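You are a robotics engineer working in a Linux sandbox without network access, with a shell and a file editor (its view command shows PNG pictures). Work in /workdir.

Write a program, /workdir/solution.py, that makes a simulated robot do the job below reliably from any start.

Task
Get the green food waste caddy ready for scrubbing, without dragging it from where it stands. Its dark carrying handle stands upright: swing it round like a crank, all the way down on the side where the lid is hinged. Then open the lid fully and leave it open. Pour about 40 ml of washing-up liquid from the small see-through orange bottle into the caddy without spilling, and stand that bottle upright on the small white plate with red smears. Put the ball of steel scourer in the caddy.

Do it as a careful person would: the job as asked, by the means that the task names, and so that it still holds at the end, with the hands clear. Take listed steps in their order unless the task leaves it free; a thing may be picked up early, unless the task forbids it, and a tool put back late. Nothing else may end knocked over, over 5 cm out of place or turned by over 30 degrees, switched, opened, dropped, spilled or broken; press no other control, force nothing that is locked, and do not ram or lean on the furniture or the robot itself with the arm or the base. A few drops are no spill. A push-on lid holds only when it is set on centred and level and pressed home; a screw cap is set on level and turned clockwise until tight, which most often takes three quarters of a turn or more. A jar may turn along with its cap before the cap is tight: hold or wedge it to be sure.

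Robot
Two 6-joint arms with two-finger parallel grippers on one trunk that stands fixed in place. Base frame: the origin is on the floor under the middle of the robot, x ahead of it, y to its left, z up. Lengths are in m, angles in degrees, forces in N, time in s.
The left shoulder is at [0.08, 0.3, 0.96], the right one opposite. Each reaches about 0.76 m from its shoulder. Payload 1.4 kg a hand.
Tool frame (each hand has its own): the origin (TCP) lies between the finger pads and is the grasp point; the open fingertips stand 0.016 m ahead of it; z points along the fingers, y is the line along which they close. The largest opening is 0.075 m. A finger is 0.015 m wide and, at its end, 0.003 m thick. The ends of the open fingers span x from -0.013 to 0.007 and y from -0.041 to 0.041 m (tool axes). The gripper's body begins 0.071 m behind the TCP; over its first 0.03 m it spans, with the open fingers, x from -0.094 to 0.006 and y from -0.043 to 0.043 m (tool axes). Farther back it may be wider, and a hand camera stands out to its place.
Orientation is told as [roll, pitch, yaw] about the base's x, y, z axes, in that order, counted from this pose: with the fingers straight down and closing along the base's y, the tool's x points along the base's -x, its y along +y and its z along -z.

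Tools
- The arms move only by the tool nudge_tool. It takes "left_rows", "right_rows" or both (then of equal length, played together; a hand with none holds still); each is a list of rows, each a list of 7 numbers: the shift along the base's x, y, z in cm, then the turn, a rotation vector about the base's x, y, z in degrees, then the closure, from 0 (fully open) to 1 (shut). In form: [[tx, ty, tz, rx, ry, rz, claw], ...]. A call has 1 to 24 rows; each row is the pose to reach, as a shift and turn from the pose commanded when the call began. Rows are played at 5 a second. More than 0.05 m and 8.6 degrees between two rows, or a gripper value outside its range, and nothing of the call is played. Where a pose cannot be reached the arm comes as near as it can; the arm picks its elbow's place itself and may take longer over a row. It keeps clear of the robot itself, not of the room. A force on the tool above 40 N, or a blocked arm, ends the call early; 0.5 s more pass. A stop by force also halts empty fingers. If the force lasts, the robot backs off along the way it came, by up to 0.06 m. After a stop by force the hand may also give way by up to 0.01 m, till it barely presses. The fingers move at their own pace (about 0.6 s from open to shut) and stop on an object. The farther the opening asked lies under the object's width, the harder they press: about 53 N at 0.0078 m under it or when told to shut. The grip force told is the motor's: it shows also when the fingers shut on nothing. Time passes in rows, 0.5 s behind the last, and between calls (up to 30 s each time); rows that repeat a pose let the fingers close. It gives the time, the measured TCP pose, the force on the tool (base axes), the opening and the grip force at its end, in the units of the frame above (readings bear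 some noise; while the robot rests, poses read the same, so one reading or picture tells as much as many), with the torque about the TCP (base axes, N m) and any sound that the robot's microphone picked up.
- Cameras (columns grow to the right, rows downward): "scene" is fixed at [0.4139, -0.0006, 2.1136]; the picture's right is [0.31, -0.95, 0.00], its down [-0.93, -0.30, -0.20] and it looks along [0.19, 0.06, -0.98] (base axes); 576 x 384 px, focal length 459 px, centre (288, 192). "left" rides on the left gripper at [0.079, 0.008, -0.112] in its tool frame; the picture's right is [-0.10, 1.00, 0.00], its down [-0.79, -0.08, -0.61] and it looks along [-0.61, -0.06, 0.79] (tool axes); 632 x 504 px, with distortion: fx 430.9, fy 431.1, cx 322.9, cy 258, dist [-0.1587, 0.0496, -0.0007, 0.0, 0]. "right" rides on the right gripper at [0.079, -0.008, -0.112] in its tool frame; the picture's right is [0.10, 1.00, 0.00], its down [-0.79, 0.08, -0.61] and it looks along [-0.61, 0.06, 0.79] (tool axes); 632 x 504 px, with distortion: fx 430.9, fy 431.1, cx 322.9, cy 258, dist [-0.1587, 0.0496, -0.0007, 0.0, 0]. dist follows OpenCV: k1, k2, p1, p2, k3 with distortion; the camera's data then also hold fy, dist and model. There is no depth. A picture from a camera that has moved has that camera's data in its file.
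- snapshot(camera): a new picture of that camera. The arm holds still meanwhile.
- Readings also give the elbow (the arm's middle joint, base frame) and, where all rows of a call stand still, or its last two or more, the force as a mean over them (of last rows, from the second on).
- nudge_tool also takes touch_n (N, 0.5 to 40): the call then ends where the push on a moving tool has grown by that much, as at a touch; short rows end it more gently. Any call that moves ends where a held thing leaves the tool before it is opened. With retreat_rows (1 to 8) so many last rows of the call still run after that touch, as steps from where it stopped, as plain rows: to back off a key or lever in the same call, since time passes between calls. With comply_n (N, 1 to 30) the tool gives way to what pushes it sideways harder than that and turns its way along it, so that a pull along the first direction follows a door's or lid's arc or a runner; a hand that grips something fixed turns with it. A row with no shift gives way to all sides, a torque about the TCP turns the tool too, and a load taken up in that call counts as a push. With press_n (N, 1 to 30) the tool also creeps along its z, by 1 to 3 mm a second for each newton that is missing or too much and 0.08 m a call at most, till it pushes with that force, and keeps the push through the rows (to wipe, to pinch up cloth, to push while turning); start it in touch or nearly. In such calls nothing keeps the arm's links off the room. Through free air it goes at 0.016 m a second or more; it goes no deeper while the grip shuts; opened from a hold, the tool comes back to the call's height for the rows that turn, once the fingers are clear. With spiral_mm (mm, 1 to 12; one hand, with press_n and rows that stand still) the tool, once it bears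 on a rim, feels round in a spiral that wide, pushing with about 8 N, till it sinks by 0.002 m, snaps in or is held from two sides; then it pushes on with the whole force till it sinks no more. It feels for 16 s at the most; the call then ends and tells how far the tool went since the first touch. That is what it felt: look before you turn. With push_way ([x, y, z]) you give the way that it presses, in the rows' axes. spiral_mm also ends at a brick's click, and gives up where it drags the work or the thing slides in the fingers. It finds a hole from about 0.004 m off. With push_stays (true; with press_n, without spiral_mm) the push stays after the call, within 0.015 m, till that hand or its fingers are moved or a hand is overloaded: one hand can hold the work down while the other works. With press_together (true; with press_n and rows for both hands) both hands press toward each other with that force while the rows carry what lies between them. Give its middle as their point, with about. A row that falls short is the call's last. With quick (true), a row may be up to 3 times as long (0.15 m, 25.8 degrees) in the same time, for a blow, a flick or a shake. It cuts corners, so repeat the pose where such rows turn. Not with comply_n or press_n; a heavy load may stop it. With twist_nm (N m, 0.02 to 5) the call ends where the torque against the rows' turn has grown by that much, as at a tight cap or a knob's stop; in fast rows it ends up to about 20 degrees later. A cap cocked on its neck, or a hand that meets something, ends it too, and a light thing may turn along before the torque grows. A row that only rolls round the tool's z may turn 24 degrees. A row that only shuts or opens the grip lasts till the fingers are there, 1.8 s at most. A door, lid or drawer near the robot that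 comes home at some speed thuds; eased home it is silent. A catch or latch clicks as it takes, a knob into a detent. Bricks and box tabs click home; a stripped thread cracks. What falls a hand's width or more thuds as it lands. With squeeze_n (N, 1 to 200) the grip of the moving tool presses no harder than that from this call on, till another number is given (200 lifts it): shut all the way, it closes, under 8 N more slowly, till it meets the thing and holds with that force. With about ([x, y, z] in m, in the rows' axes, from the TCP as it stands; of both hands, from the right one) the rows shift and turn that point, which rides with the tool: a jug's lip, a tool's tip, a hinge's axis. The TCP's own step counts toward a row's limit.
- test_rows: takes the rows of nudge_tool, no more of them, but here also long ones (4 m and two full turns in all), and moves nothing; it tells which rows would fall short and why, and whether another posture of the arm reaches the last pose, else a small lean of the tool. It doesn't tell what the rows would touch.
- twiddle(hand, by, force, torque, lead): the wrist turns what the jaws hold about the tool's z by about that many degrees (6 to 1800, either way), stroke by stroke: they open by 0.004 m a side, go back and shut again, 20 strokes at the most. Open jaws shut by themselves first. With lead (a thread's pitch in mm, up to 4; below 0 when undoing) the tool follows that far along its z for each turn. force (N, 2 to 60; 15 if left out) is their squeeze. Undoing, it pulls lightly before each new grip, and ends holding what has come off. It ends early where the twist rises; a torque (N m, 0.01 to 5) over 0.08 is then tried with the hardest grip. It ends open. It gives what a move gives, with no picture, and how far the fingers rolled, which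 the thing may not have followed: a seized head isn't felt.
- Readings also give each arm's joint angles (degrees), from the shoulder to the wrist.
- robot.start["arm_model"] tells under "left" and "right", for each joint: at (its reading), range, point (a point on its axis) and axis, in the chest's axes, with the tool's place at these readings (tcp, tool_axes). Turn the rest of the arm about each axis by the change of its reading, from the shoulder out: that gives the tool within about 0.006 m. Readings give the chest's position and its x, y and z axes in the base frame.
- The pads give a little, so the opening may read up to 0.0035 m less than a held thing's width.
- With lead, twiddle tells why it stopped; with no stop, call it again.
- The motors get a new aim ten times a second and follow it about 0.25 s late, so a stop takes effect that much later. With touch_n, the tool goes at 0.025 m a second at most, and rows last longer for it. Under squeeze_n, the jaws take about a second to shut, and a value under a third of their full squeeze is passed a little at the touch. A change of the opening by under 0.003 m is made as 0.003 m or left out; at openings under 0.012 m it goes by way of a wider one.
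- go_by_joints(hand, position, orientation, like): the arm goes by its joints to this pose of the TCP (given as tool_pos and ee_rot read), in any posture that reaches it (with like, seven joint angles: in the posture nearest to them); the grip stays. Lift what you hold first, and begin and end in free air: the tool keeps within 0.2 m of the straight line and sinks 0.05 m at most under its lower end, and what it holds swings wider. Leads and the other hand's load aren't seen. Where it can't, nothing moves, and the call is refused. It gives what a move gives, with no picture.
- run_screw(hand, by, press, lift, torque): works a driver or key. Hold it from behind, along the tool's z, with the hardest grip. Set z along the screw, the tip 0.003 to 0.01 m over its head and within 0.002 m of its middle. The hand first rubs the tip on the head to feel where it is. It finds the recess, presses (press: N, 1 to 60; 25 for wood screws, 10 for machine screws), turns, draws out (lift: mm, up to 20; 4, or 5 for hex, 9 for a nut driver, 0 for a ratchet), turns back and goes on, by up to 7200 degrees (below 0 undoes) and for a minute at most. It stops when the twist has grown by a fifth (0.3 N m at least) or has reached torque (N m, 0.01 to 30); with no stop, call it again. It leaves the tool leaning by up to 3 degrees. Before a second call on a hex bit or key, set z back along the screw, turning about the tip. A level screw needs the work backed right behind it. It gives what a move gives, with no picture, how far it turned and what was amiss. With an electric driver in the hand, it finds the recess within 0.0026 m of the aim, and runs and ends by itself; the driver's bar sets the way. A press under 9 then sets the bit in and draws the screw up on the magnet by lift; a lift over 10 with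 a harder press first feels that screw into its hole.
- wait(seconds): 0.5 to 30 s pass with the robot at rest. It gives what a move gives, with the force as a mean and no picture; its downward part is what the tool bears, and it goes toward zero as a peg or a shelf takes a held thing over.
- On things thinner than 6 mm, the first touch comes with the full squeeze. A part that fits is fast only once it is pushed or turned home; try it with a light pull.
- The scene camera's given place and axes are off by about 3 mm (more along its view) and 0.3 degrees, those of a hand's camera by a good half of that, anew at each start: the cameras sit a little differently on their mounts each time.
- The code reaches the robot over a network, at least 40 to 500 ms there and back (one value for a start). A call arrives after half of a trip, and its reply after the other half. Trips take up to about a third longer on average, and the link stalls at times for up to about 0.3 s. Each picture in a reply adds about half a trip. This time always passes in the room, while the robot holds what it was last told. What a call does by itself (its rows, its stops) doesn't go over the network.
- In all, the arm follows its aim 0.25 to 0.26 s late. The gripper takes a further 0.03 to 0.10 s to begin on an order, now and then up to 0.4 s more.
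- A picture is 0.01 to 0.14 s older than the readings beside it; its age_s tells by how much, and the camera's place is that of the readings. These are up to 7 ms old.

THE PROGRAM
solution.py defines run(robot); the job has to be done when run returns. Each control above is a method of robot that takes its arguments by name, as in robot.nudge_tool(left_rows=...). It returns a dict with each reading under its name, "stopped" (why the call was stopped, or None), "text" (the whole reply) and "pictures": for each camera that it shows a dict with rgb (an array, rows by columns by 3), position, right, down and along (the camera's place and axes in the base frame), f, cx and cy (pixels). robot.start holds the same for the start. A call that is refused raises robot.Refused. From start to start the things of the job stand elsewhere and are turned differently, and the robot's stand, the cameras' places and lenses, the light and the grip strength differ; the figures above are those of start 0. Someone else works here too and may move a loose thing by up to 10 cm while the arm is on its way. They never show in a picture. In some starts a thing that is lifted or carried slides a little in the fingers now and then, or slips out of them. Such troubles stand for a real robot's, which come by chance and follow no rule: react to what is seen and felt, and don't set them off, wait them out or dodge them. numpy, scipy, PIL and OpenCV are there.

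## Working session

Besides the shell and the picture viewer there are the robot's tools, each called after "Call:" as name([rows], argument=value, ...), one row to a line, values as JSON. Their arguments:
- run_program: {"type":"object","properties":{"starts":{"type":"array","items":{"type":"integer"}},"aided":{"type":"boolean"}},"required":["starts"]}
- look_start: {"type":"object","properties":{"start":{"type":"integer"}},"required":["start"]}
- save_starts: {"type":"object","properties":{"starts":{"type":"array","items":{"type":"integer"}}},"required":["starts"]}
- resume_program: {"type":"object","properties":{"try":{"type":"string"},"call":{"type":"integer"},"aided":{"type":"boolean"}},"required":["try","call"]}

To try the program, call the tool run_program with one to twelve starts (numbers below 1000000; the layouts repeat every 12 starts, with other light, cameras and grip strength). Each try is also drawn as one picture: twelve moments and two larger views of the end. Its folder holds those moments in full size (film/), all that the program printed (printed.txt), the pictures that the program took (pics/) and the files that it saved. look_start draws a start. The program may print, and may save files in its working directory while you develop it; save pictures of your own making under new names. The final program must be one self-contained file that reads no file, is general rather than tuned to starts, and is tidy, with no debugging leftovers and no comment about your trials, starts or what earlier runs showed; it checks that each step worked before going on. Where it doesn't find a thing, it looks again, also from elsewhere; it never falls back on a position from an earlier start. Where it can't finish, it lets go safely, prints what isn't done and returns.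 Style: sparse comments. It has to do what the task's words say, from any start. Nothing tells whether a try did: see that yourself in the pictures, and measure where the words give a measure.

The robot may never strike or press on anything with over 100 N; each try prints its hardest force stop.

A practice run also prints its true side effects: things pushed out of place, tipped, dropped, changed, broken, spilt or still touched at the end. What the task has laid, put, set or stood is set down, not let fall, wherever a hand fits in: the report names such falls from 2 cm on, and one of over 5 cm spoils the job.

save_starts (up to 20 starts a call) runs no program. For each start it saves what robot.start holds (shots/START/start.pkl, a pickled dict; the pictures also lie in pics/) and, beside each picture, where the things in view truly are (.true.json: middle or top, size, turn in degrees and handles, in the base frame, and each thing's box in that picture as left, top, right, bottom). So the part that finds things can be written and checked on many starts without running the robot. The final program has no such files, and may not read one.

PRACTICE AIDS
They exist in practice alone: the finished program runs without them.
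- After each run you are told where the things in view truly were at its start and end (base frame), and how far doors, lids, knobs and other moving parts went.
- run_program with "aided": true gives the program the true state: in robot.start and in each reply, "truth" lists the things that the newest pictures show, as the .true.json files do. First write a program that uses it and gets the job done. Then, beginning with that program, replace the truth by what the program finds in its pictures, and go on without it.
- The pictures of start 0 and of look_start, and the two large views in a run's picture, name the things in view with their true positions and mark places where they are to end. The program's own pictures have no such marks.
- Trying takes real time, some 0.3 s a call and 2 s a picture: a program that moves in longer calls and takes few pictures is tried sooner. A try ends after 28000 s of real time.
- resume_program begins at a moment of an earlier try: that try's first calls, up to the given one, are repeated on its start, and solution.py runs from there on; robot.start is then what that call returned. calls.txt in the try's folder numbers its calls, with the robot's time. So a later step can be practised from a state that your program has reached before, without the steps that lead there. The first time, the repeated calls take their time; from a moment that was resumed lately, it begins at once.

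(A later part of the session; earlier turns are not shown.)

```bash
cd /workdir; ls; wc src/*.py
```

```text
__pycache__
build.sh
dev
gvall.sh
kin0.py
m.png
m1.png
m2.png
o1.txt
o2.txt
pics
runs
shots
solution.py
src
src_015
src_022
src_023
src_026
src_038
start0
t.py
t2.py
t3.py
t4.py
t5.py
t6.py
t7.py
tab.py
  103   567  3793 src/a_kin.py
  445  3299 22414 src/b_vis.py
  151   960  7214 src/c_world.py
  289  2264 15240 src/d_ways.py
  201  1200 10101 src/e_rig.py
  169  1046  8723 src/f_eye.py
  351  1708 16729 src/g_job.py
 1709 11044 84214 total
```

```bash
cd /workdir; cat src/c_world.py src/d_ways.py
```

```text
# ---------------------------------------------------------------- clearance and search

TIERS = {"bottle": [(0.034, 0.103), (0.026, 0.114), (0.013, 0.139)], "plate": [(0.1, 0.02)],
         "scourer": [(0.03, 0.025)], "canister": [(0.04, 0.23)]}
FIN = np.array([[x, t, z] for z, back, thick in ((0.016, -0.005, 0.002), (0.006, -0.014, 0.004), (-0.005, -0.023, 0.006),
                                                 (-0.017, -0.033, 0.009), (-0.031, -0.045, 0.015), (-0.044, -0.068, 0.022),
                                                 (-0.057, -0.092, 0.029))
                for x, t in ((0.0065, 0.0), (0.0065, thick), (back, 0.0), (back / 2, thick))]
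               + [[x, 0.031, -0.07] for x in (0.0065, -0.027, -0.06, -0.094)])
PALM = np.array([[x, y, -0.079, 0.021] for x in (-0.074, -0.044, -0.014) for y in (-0.036, 0, 0.036)]
                + [[-0.044, 0, -0.12, 0.036], [0.012, 0, -0.125, 0.012], [0.048, 0, -0.123, 0.012]])
BOTTLE_BALLS = np.array([[0, 0, z, 0.034] for z in (0.034, 0.062, 0.09)] + [[0, 0, 0.128, 0.015]]
                        + [[*(0.03 * heading(a)[:2]), -0.01, 0.004] for a in range(0, 360, 45)])


def hand_balls(hand, gap):
    """Balls (x, y, z, radius) in the tool frame that stand for the hand."""
    fin = np.c_[FIN + [0, gap / 2, 0], np.zeros(len(FIN))]
    return np.vstack([fin, fin * [1, -1, 1, 1], PALM, [0.083, 0.008 * SIDE[hand], -0.117, 0.017]])


def arm_balls(hand, p, R, balls):
    room, elbow, wrist, joint, motor = reach(hand, p, R)
    links = [motor, joint, (joint + wrist) / 2] + [wrist + t * (elbow - wrist) for t in (0, 0.2, 0.4, 0.6, 0.8, 1)]
    points = np.concatenate([p[..., None, :] + balls[:, :3] @ flip(R), np.stack(links, -2)], -2)
    return room, points.astype(np.float32), np.r_[balls[:, 3], np.full(len(links), 0.042)].astype(np.float32)


def slab(a, b):
    return np.minimum(np.maximum(a, b), 0) + np.sqrt(np.maximum(a, 0) ** 2 + np.maximum(b, 0) ** 2)


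def rounded(x, y, a, b, r):
    return slab(np.abs(x) - (a - r), np.abs(y) - (b - r)) - r


class World:
    """What stands on the counter. The caddy's y axis points to its hinge."""

    def __init__(self):
        self.origin, self.axes = None, None
        self.handle, self.lid = 0.0, 0.0
        self.things = {}
        self.back, self.clutter = 1.0, None
        self.arms = {hand: np.zeros((0, 4)) for hand in SIDE}

    def place(self, local):
        return self.origin + np.asarray(local, float) @ self.axes.T

    def distances(self, P, handle=None, lid=None):
        """Signed distances of points from each thing; handle and lid may give an angle for each step of a path."""
        x, y, z = np.moveaxis(P, -1, 0)
        d = {"counter": z - TOP, "room": np.minimum(0.7 - np.abs(y), slab(np.float32(self.back) - x, z - 1.15))}
        for name, at in self.things.items():
            r = np.sqrt((x - float(at[0])) ** 2 + (y - float(at[1])) ** 2)
            d[name] = np.min([slab(r - radius, z - float(at[2] + height)) for radius, height in TIERS[name]], 0)
        if self.origin is None:
            return d
        x, y, z = np.moveaxis((P - self.origin.astype(np.float32)) @ self.axes.astype(np.float32), -1, 0)

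        def turned(about, deg):
            a = np.radians(deg, dtype=np.float32)[..., None]
            v, w = y - float(about[1]), z - float(about[2])
            return v * np.cos(a) - w * np.sin(a), v * np.sin(a) + w * np.cos(a)

        side = rounded(x, y, 0.0762, 0.0635, 0.037)
        wall = side + 0.075 * np.maximum(0.148 - z, 0)
        d["body"] = np.minimum(slab(np.abs(wall + 0.0015) - 0.0015, z - 0.158), slab(np.abs(side - 0.0015) - 0.0045, np.abs(z - 0.153) - 0.005))
        v, w = turned(HINGE, self.lid if lid is None else lid)
        d["lid"] = np.minimum(slab(rounded(x, v + 0.07, 0.0833, 0.0704, 0.04), np.abs(w - 0.006) - 0.006),
                              slab(rounded(x, v + 0.14, 0.034, 0.008, 0.002), np.abs(w - 0.004) - 0.004))
        v, w = turned(PIVOT, self.handle if handle is None else handle)
        d["handle"] = slab(np.maximum(np.abs(rounded(x, w, 0.0916, 0.1013, 0.013)) - 0.0023, -w - 0.008), np.abs(v) - 0.0068)
        return d

    def lack(self, hand, p, R, balls, near=(), want=0.028, **angles):
        """How far each pose falls short of the room it should have: 0 is ample, 1 the least that will do.

        `near` gives, for the things that are worked on, the room that the fingertips need from them.
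        """
        room, P, radius = arm_balls(hand, p, R, balls)
        lack = (10 - room) / 8
        lack = np.where(lack > 1, 1 + np.log(np.maximum(lack, 1)), lack)
        rows = room.min(-1) > min(0, np.quantile(room.min(-1), 0.8)) - 1e-6
        P, behind = P[rows], np.r_[np.maximum(-0.004 - balls[:, 2], 0), np.ones(len(radius) - len(balls))]
        d = self.distances(P, **angles)
        for i, ball in enumerate(self.arms[OTHER[hand]].astype(np.float32)):
            d[i] = np.sqrt(((P - ball[:3]) ** 2).sum(-1)) - ball[3]
        worst = lack[rows]
        for name in d:
            need = np.minimum(near[name] + 0.2 * behind, 0.02) if name in near else np.full(len(radius), want)
            scale = (1 / (0.6 * np.maximum(need, 0) + 0.003)).astype(np.float32)
            worst = np.maximum(worst, (((need + radius).astype(np.float32) - d[name]) * scale).max(-1))
        lack[~rows] += 3
        lack[rows] = worst
        return np.maximum(lack, 0)


def search(cost, lo, hi, start=None, size=300, rounds=8):
    """Random search that narrows in on the least cost within the bounds."""
    rng = np.random.default_rng(search.calls)
    search.calls += 1
    lo, hi = np.array(lo, float), np.array(hi, float)
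    x = rng.uniform(lo, hi, (4 * size, len(lo)))
    if start is not None:
        x[0] = start
    best, scores = x[:0], np.zeros(0)
    for k in range(rounds + 1):
        best, scores = np.vstack([best, x]), np.r_[scores, cost(x)]
        keep = np.argsort(scores)[:max(4, 24 - 3 * k)]
        best, scores = best[keep], scores[keep]
        step = rng.normal(size=(size, len(lo))) * (hi - lo) * 0.12 * 0.75 ** k * (rng.random((size, len(lo))) < 0.6)
        x = np.clip(best[rng.integers(len(best), size=size)] + step, lo, hi)
    return best[0], scores[0]


search.calls = 0


class Plan:
    """The best of a family of paths; `way` maps parameters to poses, a further lack and a dislike."""

    def __init__(self, world, hand, way, lo, hi, balls, start=None, **room):
        def judge(x):
            p, R, more, dislike = way(x)
            lack = np.maximum(world.lack(hand, p, R, balls, **room), more)
            return lack.max(1), 0.3 * lack.mean(1) + dislike

        def cost(x):
            lack, dislike = judge(x)
            return lack + 2 * np.maximum(lack - 0.7, 0) + dislike

        self.hand = hand
        self.x, self.cost = search(cost, lo, hi, start)
        self.lack = judge(self.x[None])[0][0]
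        self.p, self.R = (a[0] for a in way(self.x[None])[:2])

    def poses(self):
        return list(zip(self.p, self.R))


def cheapest(plans):
    return min(plans, key=lambda plan: plan.cost)


def usable(plan, purpose):
    if plan.lack > 1.2:
        raise Failed("there is no room to " + purpose)
    return plan


# ---------------------------------------------------------------- families of paths

AIM_LO, AIM_HI = [-85, -10, -115], [85, 80, 115]
FORK = 0.05
HOOK_STEPS = [(0.2, -4, 0), (0.17, -3, 0), (0.143, -2.8, 0), (0.1428, 8, 0), (0.138, 9, 1), (0.134, 10, 0), (0.134, 21, 0), (0.134, 32, 0),
              (0.127, 37, 1), (0.123, 43, 0), (0.123, 56, 0), (0.123, 69, 0), (0.123, 84, 0), (0.123, 99, 0), (0.135, 85, 0), (0.17, 72, 0)]
PINCH_STEPS = [(0.05, 0), (0.015, 0), (0, 0), (0, 7), (0, 18), (0, 36), (0, 56), (0, 78), (0, 100), (0.035, 100)]
PINCH_TIP = np.array([-0.005, 0, 0.016])


def blend(x, t):
    """Tool axes along a path, from two or more sets of angles that lie evenly over t = 0 to 1."""
    keys = x.reshape(len(x), -1, 3)
    n = keys.shape[1]
    weights = np.maximum(0, 1 - np.abs(np.clip(t, 0, 1)[:, None] * (n - 1) - np.arange(n)))
    return aim(weights @ keys), np.abs(np.diff(keys, axis=1)).sum((1, 2)) / 1000


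def fork_plan(world, hand, end):
    """Half-open fingers go astride the handle and take it round."""
    turns = np.interp(np.arange(11), [2, 8], [world.handle, end])
    back = np.r_[0.075, 0.04, np.zeros(7), 0.03, 0.065]
    T = world.axes @ swing(turns)
    stations = [-1, -0.75, -0.62, 0.62, 0.75, 1]

    def way(x):
        def spot(s):
            return vec(np.interp(s, stations, [-0.0916, -0.0916, -0.08, 0.08, 0.0916, 0.0916]), 0,
                       np.interp(s, stations, [0.06, 0.09, 0.1013, 0.1013, 0.09, 0.06]))[:, None]

        R, wander = blend(x[:, 1:], (np.arange(11) - 2) / 6)
        along = apply(T, spot(x[:, 0] + 0.05) - spot(x[:, 0] - 0.05))
        p = world.place(PIVOT) + apply(T, spot(x[:, 0])) - R[..., 2] * (back - 0.005)[:, None]
        skew = 90 - np.abs(90 - angle(R[..., 1], T[..., 1]))
        slant = np.abs(90 - angle(R[..., 2], along))
        return p, R, np.maximum((skew - 15) / 22, (slant - 30) / 22), wander

    plan = Plan(world, hand, way, [-1] + 2 * AIM_LO, [1] + 2 * AIM_HI, hand_balls(hand, FORK),
                near={"handle": 0.006, "body": 0.01, "lid": 0.01}, handle=turns)
    plan.turns = turns
    return plan


def hook_plan(world, hand):
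    """The lower fingertip of the open hand goes under the lid's tab, lifts, works farther in and swings the lid over.

    It works in with a sawing stroke along the tab, since the friction of a straight push is enough to tip the caddy.
    """
    radius, lift, saw = np.array(HOOK_STEPS).T
    lid = np.maximum.accumulate(np.maximum(lift, 0))
    spots = HINGE + apply(swing(lift), vec(0, -radius, 0))
    inward = world.axes[:, 1]

    def way(x):
        R, wander = blend(x[:, 1:], (lid - 8) / 91)
        lower = -np.sign(R[:, 0, 2, 1])
        tip = vec(np.where(R[:, 0, :, 0] @ inward > 0, 0.0065, -0.005), lower * OPEN / 2, 0.016)
        p = world.place(spots + vec(x[:, :1] - np.copysign(0.022, x[:, :1]) * saw, 0, 0)) - apply(R, tip[:, None])
        p[:, [0, -1]] -= 0.02 * R[..., 2][:, [0, -1]]
        face = (-lower[:, None] * R[:, 0, :, 1]) @ world.axes
        slope, cant = np.degrees(np.arctan2(face[:, 1], face[:, 2])), np.degrees(np.arcsin(np.abs(face[:, 0])))
        return p, R, np.maximum((np.abs(slope - 20) - 2) / 7, (cant - 6) / 14)[:, None], wander + 3 * np.abs(x[:, 0])

    plan = cheapest(Plan(world, hand, way, [-0.024, -85, -10, lo] + 2 * [-85, -10, min(lo, -30)], [0.024, 85, 40, hi] + 2 * [85, 80, max(hi, 30)],
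                         hand_balls(hand, OPEN), near={"lid": -0.003, "body": 0.0, "handle": 0.012}, lid=lid)
                    for lo, hi in ((-115, -55), (55, 115)))
    plan.tip = (world.place(spots[2] + [plan.x[0], 0, 0]) - plan.p[2]) @ plan.R[2]
    plan.lid = lid
    return plan


def pinch_plan(world, hand, nearest, farthest):
    """The upper corner of the shut fingertips bears on a short side of the lid, within a range from the hinge, and turns with it."""
    away, lid = np.array(PINCH_STEPS).T
    side = SIDE[hand] * np.sign(world.axes[1, 0])
    inward = -side * world.axes[:, 0]

    def way(x):
        R = spin(vec(0, 0, x[:, 2:3] * lid)) @ world.axes @ swing(x[:, 1:2] * lid) @ world.axes.T @ aim(x[:, None, 3:])
        toward = inward @ R
        spots = world.place(HINGE + apply(swing(lid), vec(side * (0.0833 + away), -x[:, :1], 0.0055)))
        p = spots - apply(R, PINCH_TIP) - 0.002 * np.abs(toward[..., 1:2]) * inward
        p[:, [0, -1]] -= 0.015 * R[..., 2][:, [0, -1]]
        lean, askew = -np.degrees(np.arcsin(toward[..., 0])), angle(R[..., 2], inward)
        upright = np.maximum((np.abs(lean - 9) - 2) / (8 + 0.1 * lid), (angle(R[:, :1, :, 0], -UP) - 20) / 25)
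        return p, R, np.maximum((askew - 35) / (48 - 0.27 * lid), upright), 0.5 * (1 - x[:, 1] + np.abs(x[:, 2])) + askew[:, 0] / 200 + 10 * np.abs(x[:, 0] - 0.08)

    plan = Plan(world, hand, way, [nearest, 0, -0.4, -85, -10, -45], [farthest, 1, 0.4, 85, 45, 45], hand_balls(hand, 0),
                near={"lid": -0.002, "body": -0.001, "handle": 0.008}, lid=lid)
    plan.inward, plan.lid = inward, lid
    return plan


def pinch_plans(world):
    """The hands press right opposite each other, where the worse placed one does best."""
    radius = max((pinch_plan(world, hand, 0.055, 0.095) for hand in SIDE), key=lambda plan: plan.cost).x[0]
    return [cheapest(pinch_plan(world, hand, radius, radius) for _ in range(2)) for hand in SIDE]


def push_plan(world, hand):
    """Shut fingertips push a lid over that stands part open."""
    radius, lift = np.array([(0.19, world.lid - 25), (0.125, world.lid - 18), (0.125, world.lid), (0.125, world.lid / 2 + 50),
                             (0.125, 100), (0.135, 85), (0.18, 72)]).T
    spots = world.place(HINGE + apply(swing(lift), vec(0, -radius, 0)))

    def way(x):
        R, wander = blend(x[:, 1:], np.linspace(-0.5, 1.5, len(lift)))
        return spots + x[:, :1, None] * world.axes[:, 0] - 0.016 * R[..., 2], R, 0, wander + 3 * np.abs(x[:, 0])

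    return Plan(world, hand, way, [-0.05] + 2 * AIM_LO, [0.05] + 2 * AIM_HI, hand_balls(hand, 0),
                near={"lid": -0.004}, lid=np.maximum.accumulate(np.maximum(lift, world.lid)))


class Hold:
    """Where the bottle's foot and axes are in the tool frame, and the level in it once a picture has shown them."""

    def __init__(self, foot, axes, level=None):
        self.foot, self.axes, self.level = foot, axes, level
        self.lip = foot + LIP * axes[:, 2]
        self.height = -foot @ axes[:, 2]
        self.by_neck = self.height > 0.11

    def tool(self, foot, axes):
        R = axes @ flip(self.axes)
        return foot - apply(R, self.foot), R

    def balls(self, hand):
        return np.vstack([hand_balls(hand, 0.067), np.c_[self.foot + BOTTLE_BALLS[:, :3] @ self.axes.T, BOTTLE_BALLS[:, 3]]])


USUAL_HOLD = Hold(-0.066 * UP @ aim([0, 20, 0]), aim([0, 20, 0]).T)


def grip_plan(world, hand, by_neck=False):
    """The open hand comes at the bottle from the side, takes it by its body or its neck and lifts it."""
    at = world.things["bottle"]

    def way(x):
        yaw, dip, height, depth, rise = x.T[..., None]
        back, up = np.array([0.1, 0.06, 0.025, 0, 0]), np.array([1, 0.3, 0.05, 0, 0]) * rise + [0, 0, 0, 0, 0.055]
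        p = at + vec(0, 0, height + up) - heading(yaw) * (back + depth)[..., None]
        R = aim(vec(yaw + 0 * back, dip, 0))
        return p, R, 0, (np.abs(dip - 20) / 100 + np.abs(height - 0.063) * 20 + np.abs(depth) * 20 + np.abs(yaw) / 400 + rise)[:, 0]

    lo, hi = ([-85, -10, 0.126, -0.004, 0], [85, 25, 0.13, 0.006, 0.06]) if by_neck else ([-85, 10, 0.056, -0.004, 0], [85, 24, 0.084, 0.006, 0.06])
    plan = Plan(world, hand, way, lo, hi, hand_balls(hand, OPEN), near={"bottle": -0.002, "plate": -0.012, "counter": -0.012}, want=0.024)
    R = plan.R[3]
    plan.hold = Hold((at - plan.p[3]) @ R, R.T @ spin(plan.x[0] * UP))
    return plan


def pour_poses(world, hold, x, tilts, last):
    """The bottle tilts with its lip over the opening; the lip comes lower as the tilt nears `last`."""
    yaw, twist, dx, dy, height, slope = x.T[..., None]
    axes = spin(vec(0, 0, yaw - twist)) @ spin(vec(0, tilts, 0)) @ spin(vec(0, 0, twist))
    lip = world.place(vec(dx, dy, 0.158 + height + slope * np.maximum(last - tilts, 0))) - 0.008 * heading(yaw - twist)
    return hold.tool(lip - 0.139 * axes[..., 2], axes)


def pour_plan(world, hand, hold, first, last):
    """The stream has to clear the fingers and the rim, and the grip must be well under the bottle's shoulder."""
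    slips = (hold.height - 0.072) / 0.009

    def way(x):
        p, R = pour_poses(world, hold, x, np.linspace(first, last + 5, 6), last)
        stream = hold.foot + 0.149 * hold.axes[:, 2] - np.multiply.outer([0.02, 0.04, 0.065], R[:, -1, 2])
        wets = (0.0206 - (stream @ [-0.477, 0, 0.879]).min(0)) / 0.0195
        misses = (rounded(x[:, 2], x[:, 3], 0.073, 0.06, 0.034) + 0.048 + 0.1 * (x[:, 4] - 0.09)) / 0.024
        return p, R, np.maximum(np.maximum(wets, misses), slips)[:, None], 4 * x[:, 4] + 8 * np.hypot(x[:, 2], x[:, 3]) + np.abs(np.abs(x[:, 1]) - 90) / 200

    return cheapest(Plan(world, hand, way, [-110, lo, -0.045, -0.035, 0.03, 0], [110, hi, 0.045, 0.035, 0.16, 0.003], hold.balls(hand), want=0.03)
                    for lo, hi in ((-160, -20), (20, 160)))


def stand_plan(world, hand, hold, at):
    """The upright bottle comes down on a spot, and the open hand backs off it."""
    def way(x):
        yaw, rise = x.T[..., None]
        back, up = np.array([0, 0, 0.025, 0.055, 0.1]), np.array([0, 0, 0.05, 0.3, 1]) * rise + [0.06, 0, 0, 0, 0]
        p, R = hold.tool(at + vec(0, 0, up) - heading(yaw) * back[:, None], spin(vec(0, 0, yaw + 0 * back)))
        return p, R, 0, np.abs(x[:, 0]) / 400 + x[:, 1]

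    return Plan(world, hand, way, [-85, 0], [85, 0.08], hand_balls(hand, OPEN), near={"plate": -0.012, "counter": -0.012}, want=0.024)


def free_spot(world, hand, hold, users, near):
    """A place on the counter, among the things on it, where a hand can stand the bottle and one of the users can take it again."""
    widths = {"scourer": 0.0, "plate": 0.065}
    known = np.array([world.origin, near] + [world.things[name] + [0, s * widths[name], 0] for name in widths if name in world.things for s in (-1, 1)])
    spots = vec(*np.meshgrid(*(np.linspace(lo, hi, 18) for lo, hi in zip(known.min(0)[:2], known.max(0)[:2]))), TOP).reshape(-1, 3)
    spots = np.vstack([spots, [*near[:2], TOP]])
    room = world.distances(spots[:, None] + np.outer([0.01, 0.06, 0.11, 0.16], UP))
    spots = spots[np.min([d for name, d in room.items() if name != "counter"], (0, 2)) > 0.056]
    yaw, back = np.arange(-80.0, 81, 8)[:, None], np.array([0, 0.05, 0.1])

    def lack(hand, hold):
        p, R = hold.tool(spots[:, None, None] - heading(yaw) * back[:, None] + np.outer(back ** 2, 3 * UP), spin(vec(0, 0, yaw + 0 * back)))
        R = np.broadcast_to(R, p.shape + (3,))
        lacks = world.lack(hand, p.reshape(-1, 3, 3), R.reshape(-1, 3, 3, 3), hand_balls(hand, OPEN), {"plate": -0.012, "counter": -0.012})
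        return lacks.max(1).reshape(len(spots), -1).min(1)

    worst = np.maximum(lack(hand, hold), np.min([lack(user, USUAL_HOLD) for user in users], 0)) if users and len(spots) else np.ones(1)
    if worst.min() >= 1:
        raise Failed("there is no free spot for the bottle")
    return spots[np.argmin(worst + np.linalg.norm(spots - near, axis=1))]


def pick_plan(world, hand, at):
    """The open hand comes down on the scourer along its fingers."""
    def way(x):
        R = aim(vec(x[:, :1] + np.zeros(4), x[:, 1:2], 0))
        p = at + 0.008 * UP - (R[..., 2] + x[:, 2, None, None] * -UP) * np.array([0.075, 0.035, 0, 0])[:, None] + vec(0, 0, [0, 0, 0, 0.03])
        return p, R, 0, np.abs(x[:, 1] - 60) / 100 + np.abs(x[:, 2]) / 5

    return Plan(world, hand, way, [-85, 35, -0.5], [85, 80, 0.5], hand_balls(hand, OPEN), near={"counter": -0.004, "scourer": -0.004}, want=0.024)


def scourer_balls(hand, gap):
    return np.vstack([hand_balls(hand, gap), [0.002, 0, 0.008, 0.031]])


def drop_plan(world, hand):
    """The scourer is taken as deep into the caddy as the hand can go."""
    def way(x):
        R = aim(x[:, None, :3] + np.zeros((3, 1)))
        p = world.place(x[:, None, 3:6]) + np.array([1, 0.5, 0])[:, None] * (0.045 * UP - x[:, 6, None, None] * R[..., 2])
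        return p - 0.008 * R[..., 2], R, 0, 10 * (x[:, 5] - 0.12) + 10 * np.hypot(x[:, 3], x[:, 4]) + np.abs(x[:, 2]) / 300

    return Plan(world, hand, way, [-85, 0, -100, -0.025, -0.015, 0.12, 0], [85, 80, 100, 0.025, 0.015, 0.23, 0.06],
                scourer_balls(hand, OPEN), near={"body": 0.016}, want=0.024)


def view_plan(world, hand, target, distance):
    """A pose whose camera has the target in free sight, under the fingertips."""
    def way(x):
        R = aim(vec(x[:, :1], x[:, 1:2], 0))
        ray = aim(vec(x[:, :1], x[:, 1:2] - 37.7 + 16, 0))[..., 2]
        return target - x[:, 2, None, None] * ray - apply(R, LENS), R, 0, (np.abs(x[:, 0] + 40 * SIDE[hand]) + np.abs(x[:, 1] - 58)) / 100 + 3 * x[:, 2]

    return Plan(world, hand, way, [-85, 30, distance], [85, 75, distance + 0.15], hand_balls(hand, OPEN), want=0.05)


def escape_plan(world, hand, p, R, balls, liked=0.0):
    """A short straight move out of a tight place."""
    def way(x):
        return p + x[:, None] * np.linspace(0.25, 1, 4)[:, None], np.broadcast_to(R, (len(x), 4, 3, 3)), 0, 6 * np.linalg.norm(x - liked, axis=1)

    return Plan(world, hand, way, [-0.07, -0.07, -0.02], [0.07, 0.07, 0.07], balls)


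def route(world, hand, start, goal, balls, hold=None):
    """Poses from start to goal, round whatever is in the way; a held bottle tilts no more than at either end."""
    ends = np.array([np.r_[p, angles_of(R)] for p, R in (start, goal)])
    t = np.linspace(0, 1, 25)
    bumps = np.maximum(0, 1 - np.abs(3 * t[:, None] - [1, 2]))

    def poses(x):
        s = ends[0] + t[:, None] * (ends[1] - ends[0]) + bumps @ x.reshape(-1, 2, 6)
        return s[..., :3], aim(s[..., 3:])

    def judge(x):
        p, R = poses(x)
        lack = world.lack(hand, p, R, balls, want=0.036)
        for k, at_end in zip((0, -1), tight):
            lack = lack - at_end * np.maximum(0, 1 - np.linalg.norm(p - p[:, k, None], axis=-1) / 0.08) / 2
        if hold:
            tilt = angle(R @ hold.axes[:, 2], UP)
            lack = np.maximum(lack, (tilt - max(25, tilt[0, 0], tilt[0, -1])) / 6)
        steps = np.linalg.norm(np.diff(p, axis=1), axis=-1)
        detour = np.abs(x.reshape(-1, 2, 6)[..., 3:]).sum((1, 2))
        lack = np.maximum(lack, 0)
        return lack[:, 1:-1].max(1), 0.3 * lack.mean(1) + steps.sum(1) + detour / 1000

    def cost(x):
        lack, length = judge(x)
        return lack + 2 * np.maximum(lack - 0.7, 0) + length

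    x = np.zeros(12)
    tight = world.lack(hand, *poses(x[None]), balls, want=0.036)[0, [0, -1]]
    for scale in (0.4, 1, 1):
        if judge(x[None])[0][0] < (0.3 if scale < 1 else 0.7):
            break
        span = scale * np.array(2 * [0.2, 0.2, 0.2, 50, 35, 50])
        x = search(cost, -span, span, x, size=120)[0]
    if judge(x[None])[0][0] > 1:
        raise Failed("no free way for the %s hand" % hand)
    return list(zip(*(a[0, 1:] for a in poses(x[None]))))
```

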